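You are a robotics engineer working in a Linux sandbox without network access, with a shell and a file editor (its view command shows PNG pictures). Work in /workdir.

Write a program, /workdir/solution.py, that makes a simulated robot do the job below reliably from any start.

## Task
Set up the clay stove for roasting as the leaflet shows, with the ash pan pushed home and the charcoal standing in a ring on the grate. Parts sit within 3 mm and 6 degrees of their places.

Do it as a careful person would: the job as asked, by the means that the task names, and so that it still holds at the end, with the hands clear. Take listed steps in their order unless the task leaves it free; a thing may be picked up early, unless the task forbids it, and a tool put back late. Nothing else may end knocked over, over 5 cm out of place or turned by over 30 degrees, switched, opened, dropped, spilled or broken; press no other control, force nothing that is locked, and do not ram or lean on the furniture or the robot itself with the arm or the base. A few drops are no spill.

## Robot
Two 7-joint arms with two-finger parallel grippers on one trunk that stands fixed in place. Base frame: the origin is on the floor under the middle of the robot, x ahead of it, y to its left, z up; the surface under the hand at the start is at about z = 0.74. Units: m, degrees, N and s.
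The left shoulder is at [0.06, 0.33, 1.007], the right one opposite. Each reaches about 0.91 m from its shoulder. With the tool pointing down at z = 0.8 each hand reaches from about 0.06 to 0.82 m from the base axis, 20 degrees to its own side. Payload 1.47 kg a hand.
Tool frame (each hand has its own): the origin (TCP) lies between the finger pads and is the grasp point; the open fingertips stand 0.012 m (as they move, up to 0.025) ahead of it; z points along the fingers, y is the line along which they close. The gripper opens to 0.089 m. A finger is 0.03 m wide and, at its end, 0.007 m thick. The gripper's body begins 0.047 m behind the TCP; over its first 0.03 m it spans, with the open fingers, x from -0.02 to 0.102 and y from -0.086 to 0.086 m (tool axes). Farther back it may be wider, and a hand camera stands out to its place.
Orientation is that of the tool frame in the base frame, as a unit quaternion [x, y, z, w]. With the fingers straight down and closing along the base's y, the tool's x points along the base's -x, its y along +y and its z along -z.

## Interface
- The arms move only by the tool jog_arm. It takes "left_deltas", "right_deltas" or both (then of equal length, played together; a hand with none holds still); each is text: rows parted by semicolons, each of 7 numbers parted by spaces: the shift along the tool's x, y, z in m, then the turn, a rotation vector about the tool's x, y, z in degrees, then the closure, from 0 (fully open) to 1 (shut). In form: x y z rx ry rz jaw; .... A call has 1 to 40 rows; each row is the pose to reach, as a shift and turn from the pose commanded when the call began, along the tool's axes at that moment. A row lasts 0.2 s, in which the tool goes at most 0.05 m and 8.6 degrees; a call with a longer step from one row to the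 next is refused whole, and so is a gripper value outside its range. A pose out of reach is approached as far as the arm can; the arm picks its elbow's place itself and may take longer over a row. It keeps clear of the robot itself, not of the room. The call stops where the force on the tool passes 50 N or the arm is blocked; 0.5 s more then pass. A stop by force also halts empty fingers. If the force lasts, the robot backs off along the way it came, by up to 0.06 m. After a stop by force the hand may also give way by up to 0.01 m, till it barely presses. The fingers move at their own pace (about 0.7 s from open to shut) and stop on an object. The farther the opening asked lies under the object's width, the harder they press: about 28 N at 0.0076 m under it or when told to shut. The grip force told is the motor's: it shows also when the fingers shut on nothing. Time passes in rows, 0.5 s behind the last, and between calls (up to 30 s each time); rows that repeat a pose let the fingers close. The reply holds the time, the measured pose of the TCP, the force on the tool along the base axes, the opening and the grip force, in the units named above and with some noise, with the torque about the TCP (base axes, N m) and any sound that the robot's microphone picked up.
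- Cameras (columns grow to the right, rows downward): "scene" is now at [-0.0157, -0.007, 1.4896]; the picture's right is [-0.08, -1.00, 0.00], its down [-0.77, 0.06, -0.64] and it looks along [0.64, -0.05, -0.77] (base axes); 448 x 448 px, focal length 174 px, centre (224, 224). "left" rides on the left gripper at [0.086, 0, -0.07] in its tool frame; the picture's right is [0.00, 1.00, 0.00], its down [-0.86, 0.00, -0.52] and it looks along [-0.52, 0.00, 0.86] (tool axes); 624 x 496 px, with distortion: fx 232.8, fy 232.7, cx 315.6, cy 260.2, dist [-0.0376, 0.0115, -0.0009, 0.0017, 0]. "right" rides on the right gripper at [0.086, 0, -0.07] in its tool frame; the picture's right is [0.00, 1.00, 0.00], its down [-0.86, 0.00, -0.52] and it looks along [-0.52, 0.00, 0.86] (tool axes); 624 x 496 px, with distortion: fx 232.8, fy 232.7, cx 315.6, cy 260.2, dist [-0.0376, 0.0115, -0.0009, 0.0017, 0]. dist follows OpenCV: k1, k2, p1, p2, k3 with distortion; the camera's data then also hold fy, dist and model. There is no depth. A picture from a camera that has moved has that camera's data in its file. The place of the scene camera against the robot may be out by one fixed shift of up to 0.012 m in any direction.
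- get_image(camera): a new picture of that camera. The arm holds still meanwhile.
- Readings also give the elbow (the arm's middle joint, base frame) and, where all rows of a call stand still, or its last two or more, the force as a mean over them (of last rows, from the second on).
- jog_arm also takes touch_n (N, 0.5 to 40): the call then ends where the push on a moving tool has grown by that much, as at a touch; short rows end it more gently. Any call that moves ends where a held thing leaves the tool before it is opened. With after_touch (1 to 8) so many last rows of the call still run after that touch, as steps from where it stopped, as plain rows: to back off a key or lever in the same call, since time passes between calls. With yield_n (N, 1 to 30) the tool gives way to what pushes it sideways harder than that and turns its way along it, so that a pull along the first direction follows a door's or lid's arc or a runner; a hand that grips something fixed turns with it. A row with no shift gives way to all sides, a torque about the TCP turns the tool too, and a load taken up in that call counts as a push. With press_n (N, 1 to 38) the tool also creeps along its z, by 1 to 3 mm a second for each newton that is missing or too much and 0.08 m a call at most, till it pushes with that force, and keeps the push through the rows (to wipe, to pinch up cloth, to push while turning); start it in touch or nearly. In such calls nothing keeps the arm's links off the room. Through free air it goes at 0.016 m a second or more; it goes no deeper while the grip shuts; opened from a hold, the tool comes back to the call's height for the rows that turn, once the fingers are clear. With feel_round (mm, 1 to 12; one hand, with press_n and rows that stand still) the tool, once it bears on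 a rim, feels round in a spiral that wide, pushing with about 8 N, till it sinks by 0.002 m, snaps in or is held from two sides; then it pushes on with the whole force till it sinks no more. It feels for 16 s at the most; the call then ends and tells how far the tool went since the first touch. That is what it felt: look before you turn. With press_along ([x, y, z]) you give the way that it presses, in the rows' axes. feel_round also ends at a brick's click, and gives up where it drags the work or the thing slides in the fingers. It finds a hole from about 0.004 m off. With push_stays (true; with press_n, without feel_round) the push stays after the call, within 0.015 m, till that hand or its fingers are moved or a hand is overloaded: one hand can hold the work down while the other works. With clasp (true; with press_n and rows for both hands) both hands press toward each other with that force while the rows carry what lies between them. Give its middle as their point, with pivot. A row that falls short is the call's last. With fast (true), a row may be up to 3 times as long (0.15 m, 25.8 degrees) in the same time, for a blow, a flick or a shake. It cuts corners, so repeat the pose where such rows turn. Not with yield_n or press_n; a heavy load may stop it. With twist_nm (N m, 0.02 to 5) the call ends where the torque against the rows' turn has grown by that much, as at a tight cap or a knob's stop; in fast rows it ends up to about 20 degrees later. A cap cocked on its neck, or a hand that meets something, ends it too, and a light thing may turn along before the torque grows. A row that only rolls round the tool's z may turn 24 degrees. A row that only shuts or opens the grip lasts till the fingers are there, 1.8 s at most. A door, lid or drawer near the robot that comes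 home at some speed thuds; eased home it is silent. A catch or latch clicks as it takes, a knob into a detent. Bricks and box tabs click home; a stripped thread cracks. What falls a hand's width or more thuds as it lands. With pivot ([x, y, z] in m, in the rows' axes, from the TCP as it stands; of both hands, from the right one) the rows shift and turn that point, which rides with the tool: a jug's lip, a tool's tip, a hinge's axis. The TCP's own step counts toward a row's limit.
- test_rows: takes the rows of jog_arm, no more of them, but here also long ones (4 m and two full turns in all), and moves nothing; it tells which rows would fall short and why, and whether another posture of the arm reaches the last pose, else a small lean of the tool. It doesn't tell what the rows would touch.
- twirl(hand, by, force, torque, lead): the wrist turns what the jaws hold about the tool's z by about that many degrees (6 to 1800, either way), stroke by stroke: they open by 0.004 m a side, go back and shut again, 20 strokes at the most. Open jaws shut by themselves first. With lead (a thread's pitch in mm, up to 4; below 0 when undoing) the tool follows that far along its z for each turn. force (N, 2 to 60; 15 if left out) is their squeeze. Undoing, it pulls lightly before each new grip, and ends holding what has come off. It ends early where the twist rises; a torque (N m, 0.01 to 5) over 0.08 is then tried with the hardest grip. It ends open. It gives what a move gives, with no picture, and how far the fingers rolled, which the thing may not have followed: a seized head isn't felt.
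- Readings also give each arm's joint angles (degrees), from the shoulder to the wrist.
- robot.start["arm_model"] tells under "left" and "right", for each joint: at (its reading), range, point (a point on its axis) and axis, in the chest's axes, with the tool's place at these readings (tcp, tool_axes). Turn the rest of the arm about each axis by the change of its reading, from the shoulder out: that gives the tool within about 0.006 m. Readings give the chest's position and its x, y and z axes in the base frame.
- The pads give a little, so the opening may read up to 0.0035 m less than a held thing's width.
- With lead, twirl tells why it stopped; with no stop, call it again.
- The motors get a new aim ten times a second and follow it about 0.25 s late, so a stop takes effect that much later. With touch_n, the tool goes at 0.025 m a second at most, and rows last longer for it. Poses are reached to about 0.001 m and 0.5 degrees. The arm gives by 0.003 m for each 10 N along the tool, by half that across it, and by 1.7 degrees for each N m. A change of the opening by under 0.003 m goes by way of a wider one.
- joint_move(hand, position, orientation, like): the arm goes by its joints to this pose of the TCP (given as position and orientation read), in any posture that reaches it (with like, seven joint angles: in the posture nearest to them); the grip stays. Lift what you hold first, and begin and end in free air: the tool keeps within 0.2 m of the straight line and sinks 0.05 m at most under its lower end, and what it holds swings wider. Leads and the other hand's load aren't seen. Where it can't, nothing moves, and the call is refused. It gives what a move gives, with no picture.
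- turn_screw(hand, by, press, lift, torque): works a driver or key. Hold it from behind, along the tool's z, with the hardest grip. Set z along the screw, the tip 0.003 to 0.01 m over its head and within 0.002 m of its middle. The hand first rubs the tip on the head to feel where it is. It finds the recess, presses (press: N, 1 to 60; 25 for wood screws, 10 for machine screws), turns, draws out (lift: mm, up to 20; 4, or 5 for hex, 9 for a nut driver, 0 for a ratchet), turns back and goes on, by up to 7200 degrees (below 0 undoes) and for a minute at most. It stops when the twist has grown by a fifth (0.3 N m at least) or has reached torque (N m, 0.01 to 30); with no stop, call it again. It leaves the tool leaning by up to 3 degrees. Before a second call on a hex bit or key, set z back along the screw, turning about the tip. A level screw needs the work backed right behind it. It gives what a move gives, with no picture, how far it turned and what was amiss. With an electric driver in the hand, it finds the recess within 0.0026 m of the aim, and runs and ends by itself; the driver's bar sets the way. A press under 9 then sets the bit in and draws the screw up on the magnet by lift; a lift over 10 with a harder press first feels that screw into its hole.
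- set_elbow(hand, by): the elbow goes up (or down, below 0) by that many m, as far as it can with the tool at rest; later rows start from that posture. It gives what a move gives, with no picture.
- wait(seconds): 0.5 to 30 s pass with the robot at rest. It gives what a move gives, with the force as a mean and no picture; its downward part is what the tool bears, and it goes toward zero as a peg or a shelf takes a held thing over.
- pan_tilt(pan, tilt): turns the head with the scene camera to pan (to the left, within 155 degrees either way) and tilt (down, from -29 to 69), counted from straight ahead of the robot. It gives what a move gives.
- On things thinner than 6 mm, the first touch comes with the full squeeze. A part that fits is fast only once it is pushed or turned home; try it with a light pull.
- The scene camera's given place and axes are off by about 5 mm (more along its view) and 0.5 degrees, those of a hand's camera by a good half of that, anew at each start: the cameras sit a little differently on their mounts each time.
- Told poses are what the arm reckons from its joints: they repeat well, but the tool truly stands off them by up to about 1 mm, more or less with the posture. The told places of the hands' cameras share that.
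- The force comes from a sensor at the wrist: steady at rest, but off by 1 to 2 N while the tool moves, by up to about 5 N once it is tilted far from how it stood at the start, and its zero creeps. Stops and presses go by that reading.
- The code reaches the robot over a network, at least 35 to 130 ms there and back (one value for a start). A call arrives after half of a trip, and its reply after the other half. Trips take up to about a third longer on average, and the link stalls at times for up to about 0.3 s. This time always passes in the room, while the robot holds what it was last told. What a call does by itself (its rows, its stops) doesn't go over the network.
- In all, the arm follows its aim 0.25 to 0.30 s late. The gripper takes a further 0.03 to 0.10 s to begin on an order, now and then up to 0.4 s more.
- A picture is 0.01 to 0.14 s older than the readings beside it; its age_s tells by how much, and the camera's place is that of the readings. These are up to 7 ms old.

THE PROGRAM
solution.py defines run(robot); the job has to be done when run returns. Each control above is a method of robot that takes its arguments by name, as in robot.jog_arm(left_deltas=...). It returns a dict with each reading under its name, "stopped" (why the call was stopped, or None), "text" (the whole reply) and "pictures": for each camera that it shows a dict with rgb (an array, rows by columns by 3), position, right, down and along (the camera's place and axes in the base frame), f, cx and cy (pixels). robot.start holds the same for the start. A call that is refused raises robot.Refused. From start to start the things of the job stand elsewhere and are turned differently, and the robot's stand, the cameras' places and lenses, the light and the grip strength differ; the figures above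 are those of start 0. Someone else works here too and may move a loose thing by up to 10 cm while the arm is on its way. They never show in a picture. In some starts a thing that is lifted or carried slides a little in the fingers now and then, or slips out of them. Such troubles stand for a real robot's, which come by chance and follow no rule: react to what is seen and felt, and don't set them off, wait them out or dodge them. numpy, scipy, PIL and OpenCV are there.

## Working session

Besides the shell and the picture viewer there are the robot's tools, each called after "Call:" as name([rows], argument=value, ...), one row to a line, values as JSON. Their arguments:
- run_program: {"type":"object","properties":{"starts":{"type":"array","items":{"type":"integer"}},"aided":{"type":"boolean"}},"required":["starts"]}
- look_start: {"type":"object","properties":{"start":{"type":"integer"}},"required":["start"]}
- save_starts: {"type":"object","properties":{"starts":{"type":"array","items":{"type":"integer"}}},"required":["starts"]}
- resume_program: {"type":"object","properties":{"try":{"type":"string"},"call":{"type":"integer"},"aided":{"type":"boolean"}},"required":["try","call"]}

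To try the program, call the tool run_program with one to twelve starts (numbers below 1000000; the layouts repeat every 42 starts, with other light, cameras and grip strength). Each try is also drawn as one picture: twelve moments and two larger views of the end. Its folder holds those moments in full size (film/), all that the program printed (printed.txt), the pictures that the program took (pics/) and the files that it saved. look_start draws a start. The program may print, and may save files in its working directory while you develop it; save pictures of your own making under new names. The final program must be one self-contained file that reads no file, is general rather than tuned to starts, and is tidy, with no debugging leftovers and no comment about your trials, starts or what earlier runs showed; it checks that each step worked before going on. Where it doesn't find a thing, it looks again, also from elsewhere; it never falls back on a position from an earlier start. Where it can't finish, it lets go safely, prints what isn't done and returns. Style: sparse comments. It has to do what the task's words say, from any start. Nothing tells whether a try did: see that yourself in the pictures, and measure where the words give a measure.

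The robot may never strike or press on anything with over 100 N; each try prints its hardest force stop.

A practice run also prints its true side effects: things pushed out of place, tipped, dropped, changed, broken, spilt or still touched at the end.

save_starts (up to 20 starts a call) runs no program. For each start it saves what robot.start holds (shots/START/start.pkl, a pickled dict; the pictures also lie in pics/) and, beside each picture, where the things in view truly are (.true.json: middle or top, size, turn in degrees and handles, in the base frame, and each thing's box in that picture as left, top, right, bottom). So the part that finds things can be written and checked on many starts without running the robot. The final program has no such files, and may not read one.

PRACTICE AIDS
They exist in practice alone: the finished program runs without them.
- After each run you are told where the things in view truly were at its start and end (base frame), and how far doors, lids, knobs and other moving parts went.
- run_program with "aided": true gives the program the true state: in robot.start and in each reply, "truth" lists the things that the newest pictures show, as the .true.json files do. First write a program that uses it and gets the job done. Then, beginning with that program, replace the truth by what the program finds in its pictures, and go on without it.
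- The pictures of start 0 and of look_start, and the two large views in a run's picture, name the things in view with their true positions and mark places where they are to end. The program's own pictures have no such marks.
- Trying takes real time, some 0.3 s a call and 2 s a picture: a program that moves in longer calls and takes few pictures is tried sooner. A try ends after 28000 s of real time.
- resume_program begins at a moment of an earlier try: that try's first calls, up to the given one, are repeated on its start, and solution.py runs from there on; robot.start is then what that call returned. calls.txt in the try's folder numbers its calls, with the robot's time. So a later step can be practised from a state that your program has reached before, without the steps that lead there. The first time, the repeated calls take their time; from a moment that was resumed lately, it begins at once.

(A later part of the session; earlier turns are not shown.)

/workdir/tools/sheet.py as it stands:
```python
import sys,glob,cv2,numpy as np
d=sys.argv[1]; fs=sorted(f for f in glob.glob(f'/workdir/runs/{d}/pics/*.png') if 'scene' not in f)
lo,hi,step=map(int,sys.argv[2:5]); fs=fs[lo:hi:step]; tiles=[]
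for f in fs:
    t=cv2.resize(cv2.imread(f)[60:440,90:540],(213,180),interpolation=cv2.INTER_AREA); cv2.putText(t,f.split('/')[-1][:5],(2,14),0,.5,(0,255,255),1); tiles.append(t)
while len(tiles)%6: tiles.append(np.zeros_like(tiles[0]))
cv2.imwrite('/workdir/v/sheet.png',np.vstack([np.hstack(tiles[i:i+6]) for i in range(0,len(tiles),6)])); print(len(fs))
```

View /workdir/v/last_038.png

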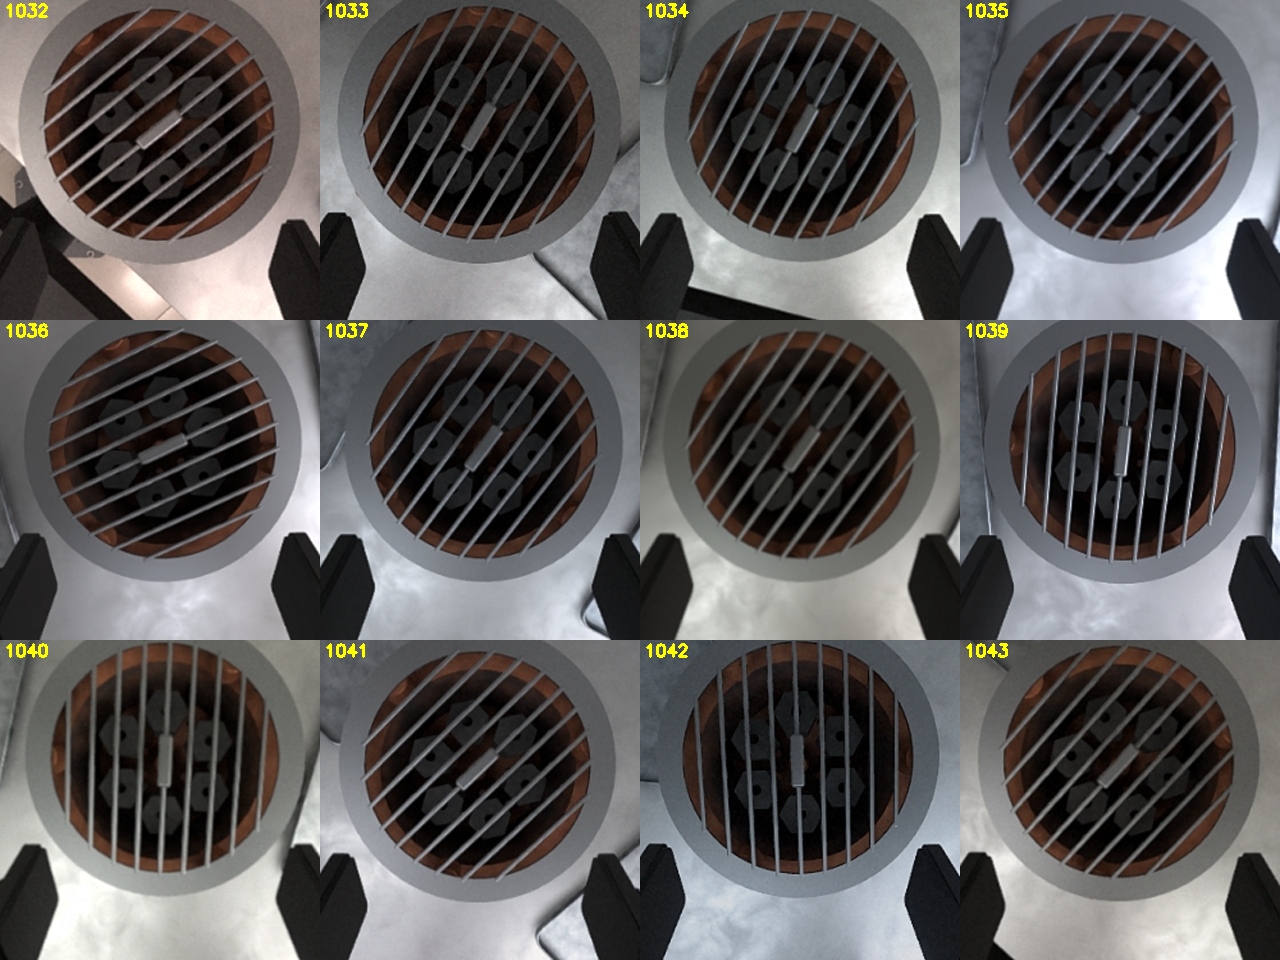

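View /workdir/runs/038_start1034/film.png

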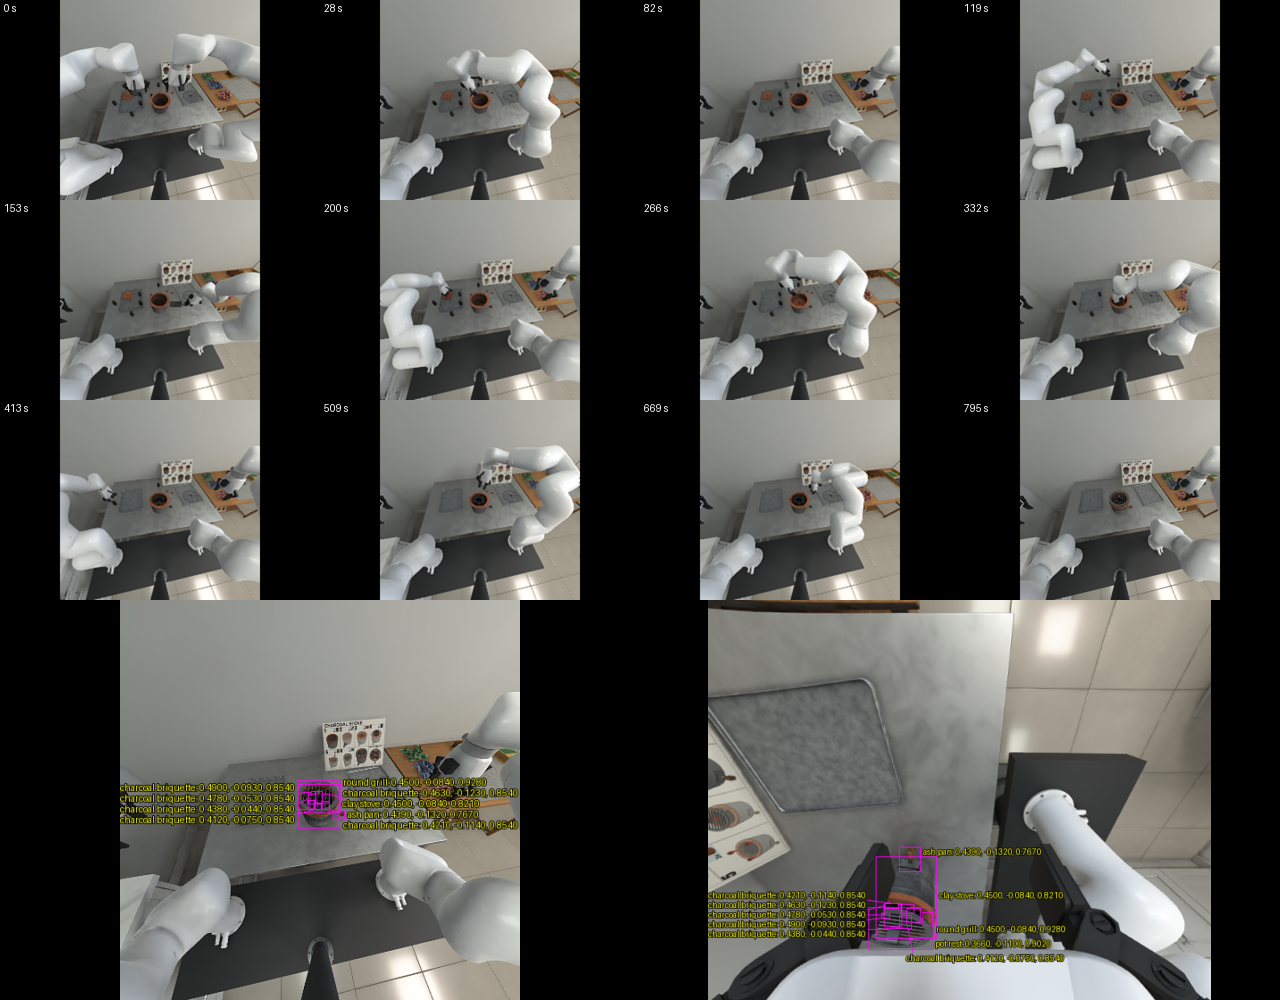

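```bash
cd /workdir; grep -n "is not where it was" -B28 -A12 solution.py | sed -n 1,200p
```

```text
1583-
1584-    def find_parts(self, survey, least):
1585-        """Lists the parts that are not seated yet, and tells whether none is missing."""
1586-        world = self.world
1587-        world.loose = []
1588-        if self.tried:
1589-            self.inspect(min(self.arms, key=lambda arm: apart(arm.shoulder, world.stove.place)))
1590-        wanted = Counter(seat.kind for seat in world.vacant()) - Counter(thing.kind for thing in world.loose)
1591-        for kind, find in ((PAN, survey.pan), (GRATE, survey.grate), (GRILL, survey.grill)):
1592-            thing, share = find() if wanted[kind] else (None, 0)
1593-            if share > least - 0.22:
1594-                world.loose.append(thing)
1595-        for kind in (REST, BRIQUETTE):
1596-            for thing, share in survey.pieces(kind) if wanted[kind] else ():
1597-                taken = np.vstack([other.bulks() for other in world.things() if other.kind not in (TRAY, GRILL)])
1598-                if wanted[kind] and share > least and beside(thing.middle()[None, :2] @ (1, 1j), taken).min() > 0.003:
1599-                    world.loose.append(world.foot_first(thing))
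1600-                    wanted[kind] -= 1
1601-        return len(world.loose) == len(world.vacant())
1602-
1603-    def see_stove(self, arm, view, screens=()):
1604-        world = self.world
1605-        pins = world.bare_pins()
1606-        screens = [*screens, *(world.sitting(seat) for seat in world.seated if seat.kind in (REST, GRILL))]
1607-        screens = [Thing(GRILL_METAL, screen.pose) if screen.kind is GRILL else screen for screen in screens]
1608-        stove, share = refit(world.stove, [view], (0.003, 0.003, 0, 0, 0, 0.02 if pins else 0), (8, 4, 2), screens,
1609-                             lambda eye: stove_edges(eye, pins))
1610-        if share < 0.4:
1611:            raise Trouble('the stove is not where it was')
1612-        world.stove, self.stove_seen_by = stove, arm
1613-
1614-    def inspect(self, arm, newest=None):
1615-        """Looks into the stove and notes which of the uppermost parts sit well, and which have to be set again."""
1616-        world = self.world
1617-        tried = [seat for seat in SEATS if seat in self.tried]
1618-        kind = tried[-1].kind
1619-        view = self.overlook(arm, carried(world.stove.pose, np.array([0, -0.08 if kind is PAN else 0, 0])))
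1620-        self.see_stove(arm, view)
1621-        seats = [seat for seat in tried if seat.kind in ((BRIQUETTE, REST) if kind is REST else (kind,))]
1622-        world.loose = [thing for thing in world.loose if world.seat_under(thing) not in seats]
1623-        for seat in seats:
--
1627-            thing, share = best_fit(sitting, turns, view, leeway, (6, 3, 2), SEEN_SEATED.get(seat.kind))
1628-            present = share > (0.3 if seat in world.seated else 0.65)
1629-            passed = seat in world.seated and seat is not newest
1630-            allowed = max(0.92 * passed, GOOD_ENOUGH[min(4, self.rejections[seat])])
1631-            self.misfits[seat] = misfit(thing, sitting.pose)
1632-            world.seated.discard(seat)
1633-            if present and self.misfits[seat] < allowed:
1634-                world.seated.add(seat)
1635-            elif present:
1636-                world.loose.append(thing)
1637-                self.rejections[seat] += 1
1638-
1639-    def take(self, move):
1640-        """Grips a thing where a close look shows it and returns it, or None if it turns out to be the other way up."""
1641-        arm, grip, thing = move.arm, move.grip, move.thing
1642-        self.use(arm)
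1643-        arm.grip(opening_for(grip, thing))
1644-        arm.descend(thing.pose @ grip.pose, HOVER, TABLE + 0.2)
1645-        view = arm.look()
1646-        if thing.kind is STOVE:
1647-            self.see_stove(arm, view)
1648-            thing = self.world.stove
1649-        else:
1650-            inside = thing.place[2] > TRAY_RIM + 0.03 or self.world.in_door(thing)
1651-            turns = (0,) if thing.lying else {BRIQUETTE: (0, 20, -20), GRILL: (0, 4, -4)}.get(thing.kind, (0,))
1652-            leeway = (0.004, 0.004, 0.002 * thing.lying, 0, 0, 0 if thing.kind is REST and not thing.lying else 0.1)
1653-            thing, share = best_fit(thing, turns, view, leeway, (12, 6, 3, 2), SEEN_SEATED.get(thing.kind) if inside else None)
1654-            if share < 0.45:
1655:                raise Trouble(f'the {thing.kind.name} is not where it was')
1656-            if thing.kind is REST and not inside and hole_down(thing, [view], [view.free]) is not thing:
1657-                self.world.listed(move.thing).pose = reversal(thing).pose
1658-                return None
1659-        target = thing.pose @ grip.pose
1660-        if arm.probe(4, shifted(target, (HOVER - 0.005) * UP), target) and arm.pose[2, 3] > target[2, 3] + 0.004:
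1661-            raise Trouble(f'the fingers met something over the {thing.kind.name}')
1662-        arm.grip(0)
1663-        if not holding(arm, grip):
1664-            raise Trouble(f'the fingers missed the {thing.kind.name}')
1665-        return thing
1666-
1667-    def drag(self, move):
1668-        """Slides the stove by its wall, which lags behind the hand's turn as far as it pries the fingers apart."""
1669-        arm, world = move.arm, self.world
1670-        stove = self.take(move)
1671-        wall, end = arm.width, shifted(move.goal, 0.004 * unit(move.goal[:3, 3] - move.thing.place))
1672-        count = math.ceil(max(apart(stove.place, end[:3, 3]) / 0.008, abs(wrap(yaw_of(end) - stove.yaw)) / 3))
1673-        try:
1674-            arm.follow([blend(stove.pose, end, step / count) @ move.grip.pose for step in range(1, count + 1)])
1675-            for _ in range(3):
1676-                lag = math.copysign(np.clip(3000 * (arm.width - wall), 0, 25), -arm.torque)
1677-                arm.slide(nudged(end @ move.grip.pose, np.r_[0, 0, 0, math.radians(lag) * UP]))
1678-        finally:
1679-            world.drags += 1
1680-            world.stove = Thing(STOVE, upright((*move.goal[:2, 3], TABLE), yaw_of(arm.pose @ inverse(move.grip.pose))))
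1681-        arm.grip(move.grip.width + SPARE)
1682-        if not self.find_stove(Survey([self.overlook(arm, move.goal[:3, 3])])):
1683:            raise Trouble('the stove is not where it was dragged to')
1684-        self.stove_seen_by = arm
1685-        world.failures.clear()
1686-        if self.tried:
1687-            self.inspect(arm)
1688-
1689-    def set_down(self, move, held):
1690-        """Carries the held thing over its goal, takes a last look and lowers it."""
1691-        arm, seat, goal, world = move.arm, move.seat, move.goal, self.world
1692-        kind = move.thing.kind
1693-        arm.descend(goal @ move.grip.pose, hover_over(kind, goal, seat), TABLE + 0.24, long_load=kind is PAN)
1694-        if not holding(arm, move.grip):
1695-            raise Trouble(f'the {kind.name} slipped out')
```

```bash
cd /workdir; cut -c1-110 runs/038_start1034/calls.txt | awk '{print}' | sed -n 300,620p | cut -c1-60 | paste - - - | head -120
```

```text
300 635.5 s get_image	301 638.2 s jog_arm	302 639.2 s jog_arm
303 641.8 s jog_arm	304 643.3 s joint_move	305 644.3 s jog_arm
306 646.2 s jog_arm	307 646.2 s get_image	308 648.6 s jog_arm
309 649.9 s jog_arm	310 650.9 s jog_arm	311 652.4 s jog_arm
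312 653.6 s jog_arm	313 655.0 s joint_move	314 655.1 s get_image
315 656.6 s jog_arm	316 658.6 s joint_move	317 659.6 s jog_arm
318 666.4 s jog_arm	319 666.4 s get_image	320 669.1 s jog_arm
321 670.3 s jog_arm	322 672.9 s jog_arm	323 674.7 s joint_move
324 675.5 s jog_arm	325 677.3 s jog_arm	326 677.4 s get_image
327 678.7 s jog_arm	328 681.2 s joint_move	329 690.8 s jog_arm
330 693.8 s jog_arm	331 695.0 s jog_arm	332 697.6 s jog_arm
333 699.8 s joint_move	334 701.8 s joint_move	335 701.9 s get_image
336 704.1 s joint_move	337 704.1 s get_image	338 706.4 s joint_move
339 706.4 s get_image	340 708.5 s joint_move	341 708.5 s get_image
342 709.8 s jog_arm	343 711.8 s joint_move	344 711.8 s get_image
345 714.1 s joint_move	346 714.1 s get_image	347 715.6 s joint_move
348 715.6 s get_image	349 717.7 s joint_move	350 717.7 s get_image
351 724.5 s joint_move	352 724.6 s get_image	353 729.3 s jog_arm
354 731.4 s joint_move	355 732.4 s jog_arm	356 739.1 s jog_arm
357 739.2 s get_image	358 741.9 s jog_arm	359 743.1 s jog_arm
360 745.7 s jog_arm	361 747.5 s joint_move	362 748.3 s jog_arm
363 750.1 s jog_arm	364 750.2 s get_image	365 752.6 s jog_arm
366 753.6 s jog_arm	367 756.2 s jog_arm	368 757.2 s jog_arm
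369 758.6 s jog_arm	370 759.8 s jog_arm	371 761.4 s joint_move
372 761.5 s get_image	373 763.0 s jog_arm	374 766.1 s joint_move
375 767.2 s jog_arm	376 774.6 s jog_arm	377 774.6 s get_image
378 777.4 s jog_arm	379 778.4 s jog_arm	380 781.0 s jog_arm
381 783.2 s joint_move	382 784.3 s jog_arm	383 784.3 s get_image
384 787.1 s jog_arm	385 788.1 s jog_arm	386 789.3 s jog_arm
387 790.7 s jog_arm	388 792.2 s joint_move	389 792.2 s get_image
390 794.7 s joint_move		
```

```bash
cd /workdir; sed -n 1689,1838p solution.py; ls runs/038_start1034/pics | grep png | tr '\n' ' '
```

```text
    def set_down(self, move, held):
        """Carries the held thing over its goal, takes a last look and lowers it."""
        arm, seat, goal, world = move.arm, move.seat, move.goal, self.world
        kind = move.thing.kind
        arm.descend(goal @ move.grip.pose, hover_over(kind, goal, seat), TABLE + 0.24, long_load=kind is PAN)
        if not holding(arm, move.grip):
            raise Trouble(f'the {kind.name} slipped out')
        if seat:
            view = arm.look()
            thing = in_hand(Thing(kind, view.tool @ held), view)
            local = inverse(world.stove.pose) @ goal
            self.see_stove(arm, view, [thing])
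            goal, held = world.stove.pose @ local, inverse(view.tool) @ thing.pose
        self.lower(move, goal @ inverse(held))

    def lower(self, move, target):
        """Feels the way down to the tool's target and lets go once the held thing stands there."""
        arm, kind = move.arm, move.thing.kind
        above = shifted(target, max(0.003, arm.pose[2, 3] - target[2, 3] - 0.005) * UP)
        touched = arm.probe(3, above, shifted(target, -0.012 * UP))
        if touched and arm.pose[2, 3] > target[2, 3] + 0.0025:
            touched = arm.probe(5, shifted(target, -0.012 * UP))
        on_pin = move.seat and kind is REST
        if on_pin and touched and arm.pose[2, 3] > target[2, 3] + 0.0025:
            arm.feel_home()
        if not touched or arm.pose[2, 3] > target[2, 3] + (0.0035 if on_pin else 0.012):
            raise Trouble(f'the {kind.name} did not come down on its place')
        arm.grip(move.grip.width + PLAY)
        arm.rise()

    def push_in(self, move, held, inside):
        """Feeds the held pan's nose through the door, levels the pan on the sill and pushes it to its stop."""
        arm, grip = move.arm, move.grip
        home = self.world.sitting(move.seat).pose
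        if not inside:
            entry = home @ PAN_ENTRY @ inverse(held)
            arm.descend(entry, HOVER, TABLE + 0.24, long_load=True)
            if not holding(arm, grip) or (arm.probe(4, entry) and arm.pose[2, 3] > entry[2, 3] + 0.016):
                raise Trouble('the ash pan did not get to the door')

        def depth():
            return (inverse(home) @ arm.pose @ held)[1, 3]

        for goal, enough in ((-0.1, -0.104), (0.008, -0.004 if inside else -0.008)):
            for side, up in DOOR_TRIES:
                stations = [home @ frame((side / 1000, y, up / 1000)) @ PAN_LIFT @ inverse(held) for y in (depth(), max(depth(), goal))]
                arm.probe(4, *stations)
                if depth() > enough:
                    break
                arm.slide(shifted(arm.pose, -0.008 * home[:3, 1]))
            else:
                arm.slide(shifted(arm.pose, (PAN_ENTRY[1, 3] - depth()) * home[:3, 1]))
                raise Trouble('the ash pan did not go in')
            arm.slide(home @ frame((side / 1000, depth() - 0.003, 0)) @ inverse(held))
            lag = (arm.pose - arm.measured)[:3, 3] @ home[:3, 0]
            arm.slide(shifted(arm.pose, PAN_LIFT[:3, 3] if goal < 0 else lag * home[:3, 0]))
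        arm.probe(3, shifted(arm.pose, 0.007 * home[:3, 1]))
        arm.grip(grip.width + PLAY)
        arm.slide(arm.pose @ frame((0, 0, -0.03)))

    def carry(self, move):
        arm, world, kind = move.arm, self.world, move.thing.kind
        inside = world.in_door(move.thing) or (move.seat is not None and move.seat is world.seat_under(move.thing))
        if move.seat and kind in (PAN, GRATE, GRILL) and self.stove_seen_by is not arm and (kind is PAN or not inside):
            local = inverse(world.stove.pose) @ move.goal
            self.see_stove(arm, self.overlook(arm, world.stove.place))
            move = move._replace(goal=world.stove.pose @ local)
        thing = self.take(move)
        if thing is None:
            return
        held = inverse(arm.pose) @ thing.pose
        if world.leans(move.thing) and not thing.lying and arm.heft() > 2.5:
            world.wedged.append(thing.place)
            raise Trouble(f'the {kind.name} is stuck fast')
        if move.seat:
            self.tried.add(move.seat)
        try:
            if not inside:
                arm.rise(hover_over(kind, thing.pose, None))
            if not holding(arm, move.grip):
                raise Trouble(f'the {kind.name} slipped out')
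            if kind is PAN and move.seat:
                self.push_in(move, held, inside)
            elif inside:
                held[1, 3] = 0  # the fingers have centred it
                arm.slide(shifted(arm.pose, 0.003 * UP))
                self.lower(move, thing.pose @ inverse(move.thing.pose) @ move.goal @ inverse(held))
            else:
                self.set_down(move, held)
        except Trouble:
            if arm.opening == 0 and holding(arm, move.grip) and not inside:
                arm.rise()
                self.set_down(move._replace(goal=thing.pose, seat=None), held)
            raise
        world.loose.remove(world.listed(move.thing))
        if move.seat:
            world.seated.add(move.seat)
            self.inspect(arm, move.seat)
        else:
            world.loose.append(Thing(kind, move.goal))

    def let_go(self):
        for arm in self.arms:
            if arm.opening == 0:
                if arm.width > 0.002:
                    arm.probe(3, shifted(arm.pose, (TABLE + 0.025 - arm.pose[2, 3]) * UP))
                arm.grip(min(FULL_WIDTH, arm.width + SPARE))
            arm.rise()

    def work(self):
        world, fresh, known = self.world, False, False
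        for _ in range(60):
            move = None
            try:
                if not known:
                    self.let_go()
                    self.survey()
                    fresh = known = True
                if not world.vacant():
                    return
                move = world.next_move()
                if move is None and fresh:
                    return
                if move is None:
                    raise Trouble(f'there is no way on with the {world.vacant()[0].kind.name}')
                fresh = False
                (self.drag if move.thing.kind is STOVE else self.carry)(move)
                self.setbacks = 0
            except Trouble as trouble:
                print(f'Looking again, as {trouble}.')
                known = False
                self.setbacks += 1
                if move:
                    world.failures[move.arm, move.grip] += 0.7 * self.setbacks
                    world.mishaps.append(move.thing.place)
                if self.setbacks > 5:
                    return


def run(robot):
    job = Job(robot)
    job.work()
    try:
        job.let_go()
        for arm in job.arms:
            job.park(arm)
    except Trouble as trouble:
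        print(f'The hands could not be parked: {trouble}.')
    missing = Counter(seat.kind.name for seat in SEATS if seat not in job.world.seated or job.misfits.get(seat, 0) > 1)
    print('Not in place: ' + ', '.join(f'{count} {name}' for name, count in missing.items()) if missing else 'The stove is set up.')
000_left.png 000_right.png 000_scene.png 004_left.png 006_left.png 008_left.png 011_left.png 013_right.png 016_right.png 018_right.png 020_right.png 023_right.png 029_right.png 042_right.png 050_left.png 069_right.png 092_right.png 096_left.png 102_left.png 111_left.png 117_left.png 124_right.png 129_left.png 131_left.png 133_left.png 135_left.png 139_right.png 141_right.png 143_right.png 145_right.png 148_right.png 154_right.png 160_right.png 167_right.png 173_right.png 179_right.png 186_right.png 193_left.png 199_left.png 206_left.png 211_left.png 218_left.png 224_left.png 230_left.png 236_left.png 243_left.png 249_right.png 264_right.png 270_right.png 276_right.png 282_right.png 289_right.png 296_right.png 301_right.png 309_right.png 318_left.png 321_left.png 323_left.png 325_left.png 328_right.png 330_right.png 332_right.png 334_right.png 336_right.png 342_right.png 349_right.png 356_right.png 361_right.png 369_right.png 378_left.png 380_left.png 383_left.png 385_left.png 388_right.png 390_right.png 392_right.png 394_right.png 396_right.png 401_right.png 409_right.png 417_right.png 422_right.png 428_right.png 435_right.png 
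```

```bash
cd /workdir; python tools/sheet.py 038_start1034 48 84 1
```

```text
35
```

View /workdir/v/sheet.png

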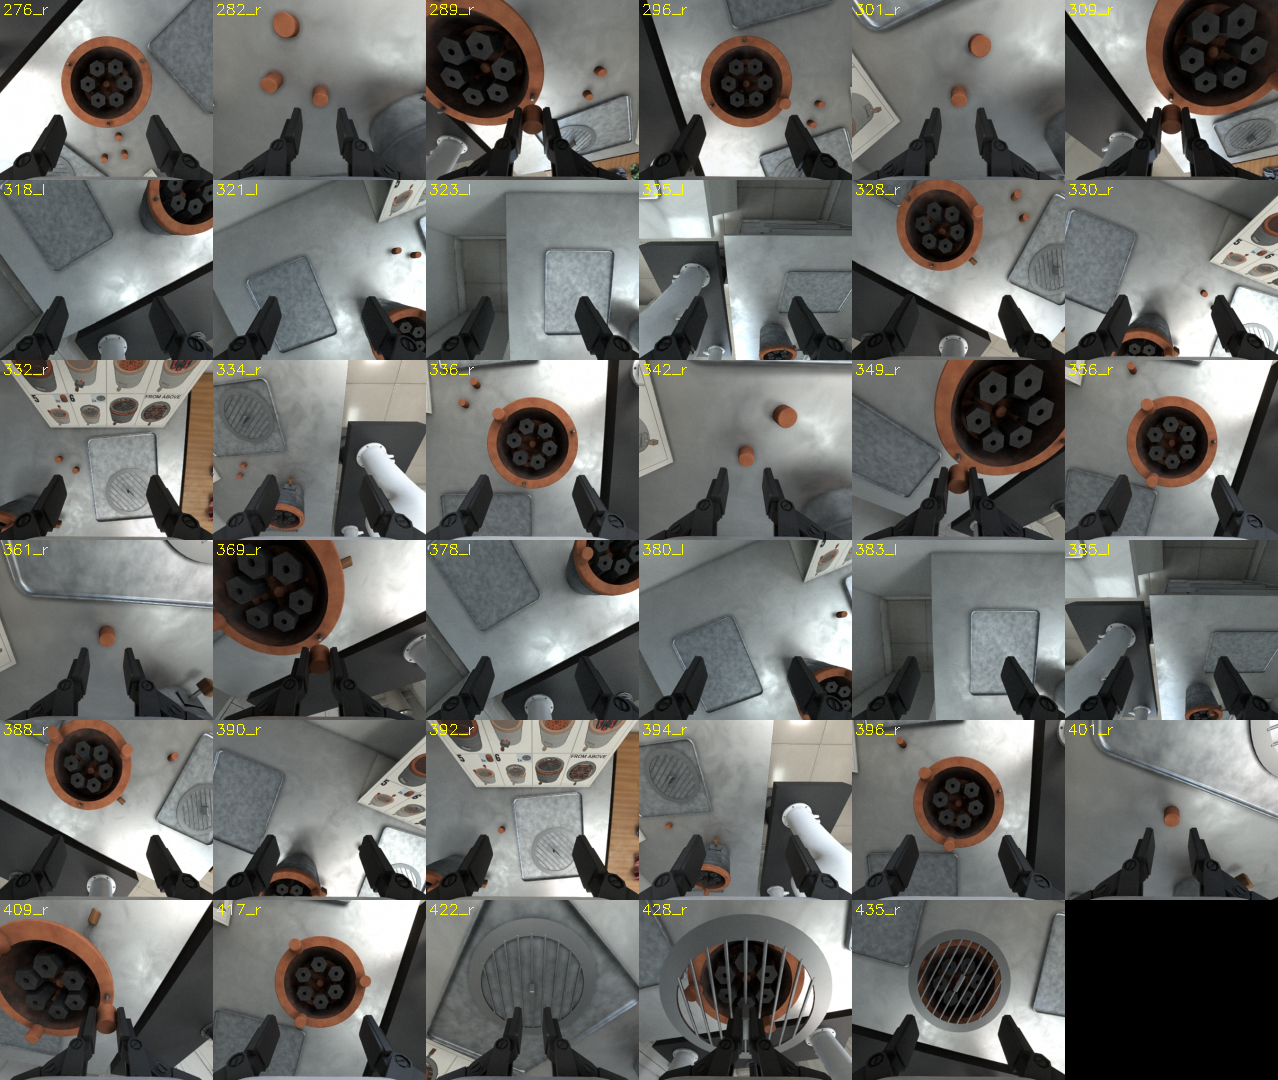

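```bash
cd /workdir; cat runs/038_start1034/pics/309_right.json; grep -n "class View" -A75 solution.py; grep -n "def stove_edges" -A40 solution.py; grep -n "^def refit" -A70 solution.py
```

```text
{"position": [0.3993, -0.03, 1.0312], "right": [0.9249, -0.38, 0.0023], "down": [-0.3259, -0.7899, 0.5194], "along": [-0.1956, -0.4811, -0.8546], "f": 232.8, "cx": 315.6, "cy": 260.2, "fy": 232.7, "dist": [-0.0376, 0.0115, -0.0009, 0.0017, 0], "model": "radial", "age_s": 0.047}346:class View:
347-    """One picture of a hand camera, with the pose and opening of the hand that took it."""
348-
349-    def __init__(self, picture, tool, width, mount):
350-        self.rgb = picture['rgb']
351-        self.told = camera_pose(picture)
352-        self.focal = np.array([picture['f'], picture.get('fy', picture['f'])])
353-        self.centre = np.array([picture['cx'], picture['cy']])
354-        self.dist = picture.get('dist', np.zeros(5))
355-        self.tool, self.width = tool, width
356-        self.remount(mount)
357-
358-    def remount(self, mount):
359-        self.pose = self.told @ mount
360-        self.eye = self.pose[:3, 3]
361-        self.__dict__.pop('free', None)
362-
363-    def project(self, points):
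364-        local = (points - self.eye) @ self.pose[:3, :3]
365-        depth = np.maximum(local[..., 2], 0.5 * np.hypot(local[..., 0], local[..., 1]) + 1e-9)
366-        x, y = local[..., 0] / depth, local[..., 1] / depth
367-        k1, k2, p1, p2, k3 = self.dist
368-        r2 = x * x + y * y
369-        gain = 1 + r2 * (k1 + r2 * (k2 + r2 * k3))
370-        u = x * gain + 2 * p1 * x * y + p2 * (r2 + 2 * x * x)
371-        v = y * gain + p1 * (r2 + 2 * y * y) + 2 * p2 * x * y
372-        return np.stack([u, v], -1) * self.focal + self.centre
373-
374-    def cover(self, bodies, grow=3):
375-        """Mask of the pixels that show any of these convex bodies."""
376-        mask = np.zeros(self.rgb.shape[:2], np.uint8)
377-        for corners in bodies:
378-            cv2.fillConvexPoly(mask, cv2.convexHull(np.round(self.project(corners)).astype(np.int32)), 1)
379-        return cv2.dilate(mask, np.ones((2 * grow + 1,) * 2, np.uint8))
380-
381-    @cached_property
382-    def free(self):
383-        bodies = [carried(self.tool, np.vstack(part)) for part in hand_parts(round(self.width, 4))[:14]]
384-        mask = 1 - self.cover(bodies)
385-        mask[:3] = mask[-3:] = mask[:, :3] = mask[:, -3:] = 0
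386-        return mask
387-
388-    @cached_property
389-    def colours(self):
390-        """Brightness, redness and greyness, with the camera's colour cast taken out."""
391-        rgb = self.rgb.astype(np.float32)
392-        some = rgb[::4, ::4].reshape(-1, 3)
393-        level = some.mean(1)
394-        grey = some[(level > 45) & (level < 235) & (some[:, 0] < 1.35 * some[:, 2])]
395-        if len(grey) > 100:
396-            rgb /= np.median(grey / grey.mean(1, keepdims=True), 0)
397-        red, blue = rgb[..., 0], rgb[..., 2]
398-        return np.dstack([rgb.mean(2), red - blue, blue - 0.45 * red])
399-
400-    @cached_property
401-    def grain(self):
402-        rough = cv2.GaussianBlur(self.colours, (0, 0), 0.7) - cv2.GaussianBlur(self.colours, (0, 0), 2.0)
403-        return 1.5 * np.median(np.abs(rough[::3, ::3]), (0, 1)) + 0.3
404-
405-    @staticmethod
406-    def read(image, pixels, smooth=True):
407-        pixels = pixels.astype(np.float32)
408-        return cv2.remap(image, pixels[..., 0], pixels[..., 1], cv2.INTER_LINEAR if smooth else cv2.INTER_NEAREST)
409-
410-
411-def lines(starts, ends, outward, cue):
412-    """Straight edges as rows of start, end, direction to the outside and what the inside looks like."""
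413-    starts = np.atleast_2d(starts)
414-    return np.c_[starts, np.atleast_2d(ends), np.broadcast_to(outward, starts.shape), np.full(len(starts), cue)]
415-
416-
417-def loop(outline, z, cue):
418-    starts = at_height(outline, z)
419-    ends = np.roll(starts, -1, 0)
420-    return lines(starts, ends, np.cross(ends - starts, UP), cue)
421-
611:def stove_edges(eye, pins=PINS):
612-    return np.vstack([loop(polygon(0.0776, 60), 0.1498, DARK), prism(polygon(0.0984, 60), 0.1325, 0.148, eye, CLAY)] +
613-                     [prism(polygon(0.0037, 8, 0, pin), 0.150, 0.159, eye, PLAIN) for pin in pins])
614-
615-
616-def pan_edges(eye):
617-    return np.vstack([PAN_MOUTH if eye[2] > 0.045 else prism(PAN_BODY, 0, 0.026, eye, EITHER), handle_edges(eye)])
618-
619-
620-def grate_edges(eye):
621-    return np.vstack([prism(polygon(0.0636, 48), 0.004, 0.013, eye, CLAY), GRATE_HOLES])
622-
623-
624-def briquette_edges(eye):
625-    outline = prism(HEXAGON, 0, 0.0547, eye, DARK)
626-    return np.vstack([outline, BORE]) if 0.08 < eye[2] < 0.2 else outline
627-
628-
629-def briquette_top(eye):
630-    return np.vstack([loop(HEXAGON, 0.0547, COAL), BORE])
631-
632-
633-def handle_edges(eye):
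634-    return prism(HANDLE, 0.0023, 0.0257, eye, CLAY)
635-
636-
637-def rest_edges(eye):
638-    edges = prism(polygon(0.012, 20), 0, 0.0236, eye, CLAY)
639-    edges[:, [0, 1, 3, 4]] *= 1 - 4.6 * edges[:, [2, 2, 5, 5]]
640-    return edges
641-
642-
643-def rest_top(eye):
644-    edges = rest_edges(eye)
645-    return edges[edges[:, 2] > 0.02]
646-
647-
648-def grill_edges(eye):
649-    rows = [GRILL_RING]
650-    for y in GRILL_BARS:
651-        x = math.sqrt(0.074 ** 2 - y ** 2)
710:def refit(thing, views, leeway, reaches, screens=(), edges=None):
711-    """The thing where these pictures show it, and how well it fits; screens are things that hide parts of them."""
712-    masks = [view.free & (1 - view.cover([solid for screen in screens for solid in screen.solids()])) for view in views]
713-    values, share = fit(views, edges or thing.kind.edges, lambda x, view: nudged(thing.pose, x), leeway, reaches, masks)
714-    return Thing(thing.kind, nudged(thing.pose, values)), share
715-
716-
717-def hole_down(rest, views, masks):
718-    """The pot rest, turned end over end if the pictures show its hole at the top or its foot without one."""
719-    other = reversal(rest)
720-    rings = at_height(np.vstack([polygon(0.002, 8), polygon(0.0085, 8)]), 0)
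721-    evidence = 0.0
722-    for (view, mask), (end, sign) in itertools.product(zip(views, masks), ((rest, 1), (other, -1))):
723-        eye = carried(inverse(end.pose), view.eye)
724-        pixels = view.project(carried(end.pose, rings))[None]
725-        if unit(eye)[2] < -0.4 and view.read(mask, pixels, False).all():
726-            light = view.read(view.colours, pixels)[0, :, 0] + 5
727-            evidence += sign * (0.82 - light[:8].mean() / np.median(light[8:])) * (unit(eye)[2] / np.linalg.norm(eye)) ** 2
728-    return other if evidence < 0 else rest
729-
730-
731-# ---------------------------------------------------------------- finding the things
732-
733-LOOSE = (0.006, 0.006, 0, 0, 0, 0.2)
734-SNUG = (0.002, 0.002, 0, 0, 0, 0.1)
735-TABLE_REACH = (0.42, 0.61)
736-
737-
738-def floor_at(place, trays):
739-    inside = any(np.all(np.abs(carried(inverse(tray.pose), np.r_[place[:2], 0])[:2]) < TRAY_OUTLINE[2]) for tray in trays)
740-    return TRAY_FLOOR if inside else TABLE
741-
742-
743-class Survey:
744-    """What several pictures agree on, laid out on a grid over the table."""
745-
746-    STEP = 0.003
747-    GRID = np.stack(np.meshgrid(np.arange(0.1, 1.1, STEP), np.arange(-0.9, 0.9, STEP), indexing='ij'), -1)
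748-
749-    def __init__(self, views):
750-        self.views, self.trays, self.middle = views, [], None
751-        self.screens, self.fields, self.masks = [], {}, {view: view.free for view in views}
752-
753-    def hide(self, thing):
754-        self.screens.append(thing)
755-        self.fields.clear()
756-        self.masks = {view: mask & (1 - view.cover(thing.solids())) for view, mask in self.masks.items()}
757-
758-    def gather(self, z, reading):
759-        """The mean, over the pictures that see it, of a reading for each grid point at height z."""
760-        points = np.dstack([self.GRID, np.full(self.GRID.shape[:2], z)]).astype(np.float32)
761-        total, weights = 0, 0.3
762-        for view in self.views:
763-            pixels = view.project(points)
764-            seen = cv2.erode(view.read(self.masks[view], pixels, False), np.ones((3, 3), np.uint8))
765-            weight = seen * np.minimum(1, 0.4 ** 3 / (np.sum((points - view.eye) ** 2, -1) + 1e-6) ** 1.5)
766-            total, weights = total + weight * reading(view, pixels), weights + weight
767-        return total / weights
768-
769-    def clay(self, z):
770-        def reading(view, pixels):
771-            colours = view.read(view.colours, pixels)
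772-            return np.clip((colours[..., 1] / (colours[..., 0] + 15) - 0.2) / 0.25, 0, 1)
773-        return self.gather(z, reading).astype(np.float32)
774-
775-    def soot(self, z):
776-        def reading(view, pixels):
777-            light = cv2.GaussianBlur(view.colours[..., 0], (0, 0), 1.5)
778-            around = cv2.morphologyEx(light, cv2.MORPH_CLOSE, np.ones((51, 51), np.uint8))
779-            return view.read(np.clip((0.75 - light / (around + 5)) / 0.3, 0, 1), pixels)
780-        return self.gather(z, reading).astype(np.float32)
```

View /workdir/runs/038_start1034/pics/309_right.png

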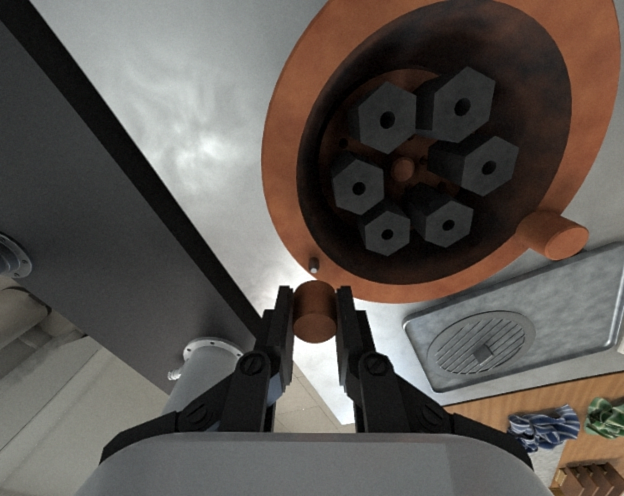

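```bash
cd /workdir; grep -n "^def fit" -B75 -A50 solution.py | sed -n 1,190p; grep -n "def look" -A22 solution.py; grep -n "def camera_pose" -A8 solution.py; grep -n "mount" solution.py
```

```text
402-        rough = cv2.GaussianBlur(self.colours, (0, 0), 0.7) - cv2.GaussianBlur(self.colours, (0, 0), 2.0)
403-        return 1.5 * np.median(np.abs(rough[::3, ::3]), (0, 1)) + 0.3
404-
405-    @staticmethod
406-    def read(image, pixels, smooth=True):
407-        pixels = pixels.astype(np.float32)
408-        return cv2.remap(image, pixels[..., 0], pixels[..., 1], cv2.INTER_LINEAR if smooth else cv2.INTER_NEAREST)
409-
410-
411-def lines(starts, ends, outward, cue):
412-    """Straight edges as rows of start, end, direction to the outside and what the inside looks like."""
413-    starts = np.atleast_2d(starts)
414-    return np.c_[starts, np.atleast_2d(ends), np.broadcast_to(outward, starts.shape), np.full(len(starts), cue)]
415-
416-
417-def loop(outline, z, cue):
418-    starts = at_height(outline, z)
419-    ends = np.roll(starts, -1, 0)
420-    return lines(starts, ends, np.cross(ends - starts, UP), cue)
421-
422-
423-def prism(outline, z0, z1, eye, cue):
424-    """The outline of a prism as seen from eye or, with no cue to tell it by, all its visible edges."""
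425-    shown = np.logical_or if cue == EITHER else np.not_equal
426-    low, high = loop(outline, z0, cue), loop(outline, z1, cue)
427-    facing = np.einsum('ij,ij->i', eye - low[:, :3], low[:, 6:9]) > 0
428-    sides = shown(facing, np.roll(facing, 1))
429-    edges = np.vstack([high[shown(facing, eye[2] > z1)], low[shown(facing, eye[2] < z0)],
430-                       lines(low[sides, :3], high[sides, :3], UP, cue)])
431-    edges[:, 6:9] = (edges[:, :3] + edges[:, 3:6]) / 2 - np.r_[outline.mean(0), (z0 + z1) / 2]
432-    return edges
433-
434-
435-def spread(view, edges, pose, spacing):
436-    """Points along the edges, with their pixels and the outward normals in the picture."""
437-    length = np.linalg.norm(view.project(carried(pose, edges[:, 3:6])) - view.project(carried(pose, edges[:, :3])), axis=1)
438-    marks = np.arange(spacing / 2, length.sum(), spacing)
439-    which = np.searchsorted(np.cumsum(length), marks)
440-    edges = edges[which]
441-    along = edges[:, 3:6] - edges[:, :3]
442-    points = edges[:, 3:6] - along * ((np.cumsum(length)[which] - marks) / length[which])[:, None]
443-    pixels, ahead, outside = (view.project(carried(pose, points + step)) for step in (0, 0.01 * along, 0.001 * edges[:, 6:9]))
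444-    normals = (ahead - pixels)[:, ::-1] * (1, -1)
445-    normals /= np.linalg.norm(normals, axis=1, keepdims=True) + 1e-12
446-    normals *= np.where(np.sum(normals * (outside - pixels), 1) < 0, -1, 1)[:, None]
447-    return points, pixels, normals, edges[:, 9].astype(int)
448-
449-
450-def find_edges(view, edges, pose, reach, mask):
451-    """For points on the model's edges: the nearest clear edge in the picture, across the edge."""
452-    points, pixels, normals, cues = spread(view, edges, pose, 2.5)
453-    if len(points):
454-        seen = view.read(mask, pixels[:, None], False)[:, 0] > 0
455-        points, pixels, normals, cues = points[seen], pixels[seen], normals[seen], cues[seen]
456-    if not len(points):
457-        return points, pixels, normals, np.zeros(0)
458-    offsets = np.arange(-reach - 1.5, reach + 1.51, 0.5)
459-    across = pixels[:, None] + normals[:, None] * offsets[:, None]
460-    sideways = (normals[:, ::-1] * (1, -1))[:, None]
461-    colours = sum(view.read(view.colours, across + step * sideways) for step in (-1, 0, 1)) / 3
462-    rows = np.arange(len(points))
463-    channel = np.array([0, 0, 1, 1, 0, 2])[cues]
464-    profile = colours[rows, :, channel]
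465-    rise = profile[:, 4:] - profile[:, :-4]
466-    rise = np.where((cues == EITHER)[:, None], np.abs(rise), rise * np.array([1, -1, -1, 1, 1, -1])[cues, None])
467-    strength = rise / (view.grain[channel][:, None] + 0.012 * colours[:, 2:-2, 0])
468-    peak = (rise[:, 1:-1] >= rise[:, :-2]) & (rise[:, 1:-1] > rise[:, 2:])
469-    merit = np.sqrt(np.maximum(strength[:, 1:-1], 0)) * peak * np.exp(-0.7 * (offsets[3:-3] / reach) ** 2)
470-    best = merit.argmax(1) + 1
471-    before, top, after = (rise[rows, best + k] for k in (-1, 0, 1))
472-    offset = offsets[2:-2][best] + np.clip(0.25 * (after - before) / (2 * top - before - after + 1e-6), -0.25, 0.25)
473-    weight = np.clip((strength[rows, best] - 1.2) / 4, 0, 1) * peak[rows, best - 1]
474-    return points, pixels + normals * offset[:, None], normals, weight
475-
476-
477:def fit(views, model, place, leeway, reaches, masks=None):
478-    """Moves a model until its edges lie on those in the pictures.
479-
480-    place(values, view) is the model's pose for a twist, whose six values may be about leeway in size.
481-    Returns the twist and the share of the visible edges that were found.
482-    """
483-    leeway = np.array(leeway, float)
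484-    loose = np.flatnonzero(leeway)
485-    values = np.zeros(6)
486-    masks = masks or [view.free for view in views]
487-    for reach in reaches:
488-        found = []
489-        for view, mask in zip(views, masks):
490-            pose = place(values, view)
491-            found.append(find_edges(view, model(carried(inverse(pose), view.eye)), pose, reach, mask))
492-        weight = np.concatenate([edges[3] for edges in found])
493-        if len(weight) < 12:
494-            return values, 0.0
495-
496-        def misses(values):
497-            return np.concatenate([np.sum((view.project(carried(place(values, view), points)) - pixels) * normals, 1)
498-                                   for view, (points, pixels, normals, _) in zip(views, found)])
499-
500-        miss = misses(values)
501-        slope = np.array([(misses(values + 1e-5 * np.eye(6)[k]) - miss) / 1e-5 for k in loose]).T
502-        prior = np.diag(1 / leeway[loose] ** 2)
503-        step = np.zeros(len(loose))
504-        for scale in np.geomspace(reach, max(0.5, reach / 5), 5):
505-            trust = weight / (1 + ((miss + slope @ step) / scale) ** 2) ** 2
506-            step = -np.linalg.solve(slope.T @ (slope * trust[:, None]) + prior,
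507-                                    slope.T @ (trust * miss) + prior @ values[loose])
508-        values[loose] += step
509-    return values, float(np.mean(np.minimum(2 * weight, 1) * (np.abs(miss + slope @ step) < 1.2)))
510-
511-
512-def finger_edges(width):
513-    half, tip = width / 2, fingertip(width)
514-    rows = np.array([[-15.3, 0.2, -34, -15.3, 0.2, -3, 0, -1, 0], [-12, 0.2, -0.7, 12, 0.2, -0.7, 0, -1, 1],
515-                     [15, 2.5, -1.8, 15, 5.5, -1.8, 0, 0, 1], [15.3, 6.9, -8, 15.3, 6.9, -3, 0, 1, 0],
516-                     [7.4, 13.8, -26, 7.4, 13.8, -12, 0, 1, 0]])
517-    starts, ends = rows[:, :3] / 1000 + (0, half, tip), rows[:, 3:6] / 1000 + (0, half, tip)
518-    return np.vstack([lines(starts * flip, ends * flip, rows[:, 6:] * flip, DARK) for flip in ((1, 1, 1), (1, -1, 1))])
519-
520-
521-def calibrate(views):
522-    """How the camera truly sits on its hand, from where the fingers show in its pictures."""
523-    everywhere = [np.ones(view.rgb.shape[:2], np.uint8) for view in views]
524-    edges = finger_edges(np.median([view.width for view in views]))
525-    mount = np.eye(4)
526-    for turn, reaches in ((0, (24, 16, 10, 6, 4)), (0.003, (4, 2.5, 2))):
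527-        for view in views:
327:    def look(self, picture=None):
328-        picture = picture or self.robot.get_image(camera=self.name)['pictures'][self.name]
329-        told = camera_pose(picture)
330-        self.seats.append(inverse(self.measured) @ told)
331-        seat = np.median(self.seats, 0)
332-        seat = frame(seat[:3, 3], Rotation.from_matrix(seat[:3, :3]).as_matrix())
333-        return View(picture, told @ inverse(seat), self.width, self.mount)
334-
335-
336-# ---------------------------------------------------------------- pictures and edges
337-
338-DARK, LIGHT, CLAY, PLAIN, EITHER, COAL = range(6)
339-
340-
341-def camera_pose(picture):
342-    axes = np.array([picture[key] for key in ('right', 'down', 'along')]).T
343-    return frame(picture['position'], Rotation.from_matrix(axes).as_matrix())
344-
345-
346-class View:
347-    """One picture of a hand camera, with the pose and opening of the hand that took it."""
348-
349-    def __init__(self, picture, tool, width, mount):
--
1478:def lookout(arm, eye, yaw, pitch):
1479-    """The tool's pose for a camera place that is given for the left arm."""
1480-    return tool_pose(np.multiply(eye, (1, arm.side, 1)), arm.side * yaw, pitch) @ frame(-CAMERA)
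1481-
1482-
1483-def holding(arm, grip):
1484-    return max(0.0012, grip.width - 0.007) < arm.width < grip.width + 0.007
1485-
1486-
1487-def misfit(thing, seat_pose):
1488-    """How far a part is from its seat, as a share of what is allowed."""
1489-    turn = 0 if thing.kind is REST else wrap(thing.yaw - yaw_of(seat_pose), thing.kind.period)
1490-    return max(apart(thing.place, seat_pose[:3, 3]) / 0.003, abs(turn) / 6)
1491-
1492-
1493-def best_fit(thing, turns, view, leeway, reaches, edges):
1494-    """The best of the fits that begin at these turns."""
1495-    fits = [refit(Thing(thing.kind, thing.pose @ upright((0, 0, 0), turn)), [view], leeway, reaches, edges=edges) for turn in turns]
1496-    return max(fits, key=lambda fitted: fitted[1])
1497-
1498-
1499-def in_hand(thing, view):
1500-    """A held thing where the picture shows it, as it may have slid down between the fingers."""
341:def camera_pose(picture):
342-    axes = np.array([picture[key] for key in ('right', 'down', 'along')]).T
343-    return frame(picture['position'], Rotation.from_matrix(axes).as_matrix())
344-
345-
346-class View:
347-    """One picture of a hand camera, with the pose and opening of the hand that took it."""
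348-
349-    def __init__(self, picture, tool, width, mount):
174:        self.mount, self.calibrated, self.seats = np.eye(4), False, []
333:        return View(picture, told @ inverse(seat), self.width, self.mount)
349:    def __init__(self, picture, tool, width, mount):
356:        self.remount(mount)
358:    def remount(self, mount):
359:        self.pose = self.told @ mount
525:    mount = np.eye(4)
528:            view.remount(mount)
531:        mount = mount @ inverse(twist(values))
532:    return mount, share
1551:                    arm.mount, arm.calibrated = calibrate(views[arm])[0], True
1553:                        view.remount(arm.mount)
```

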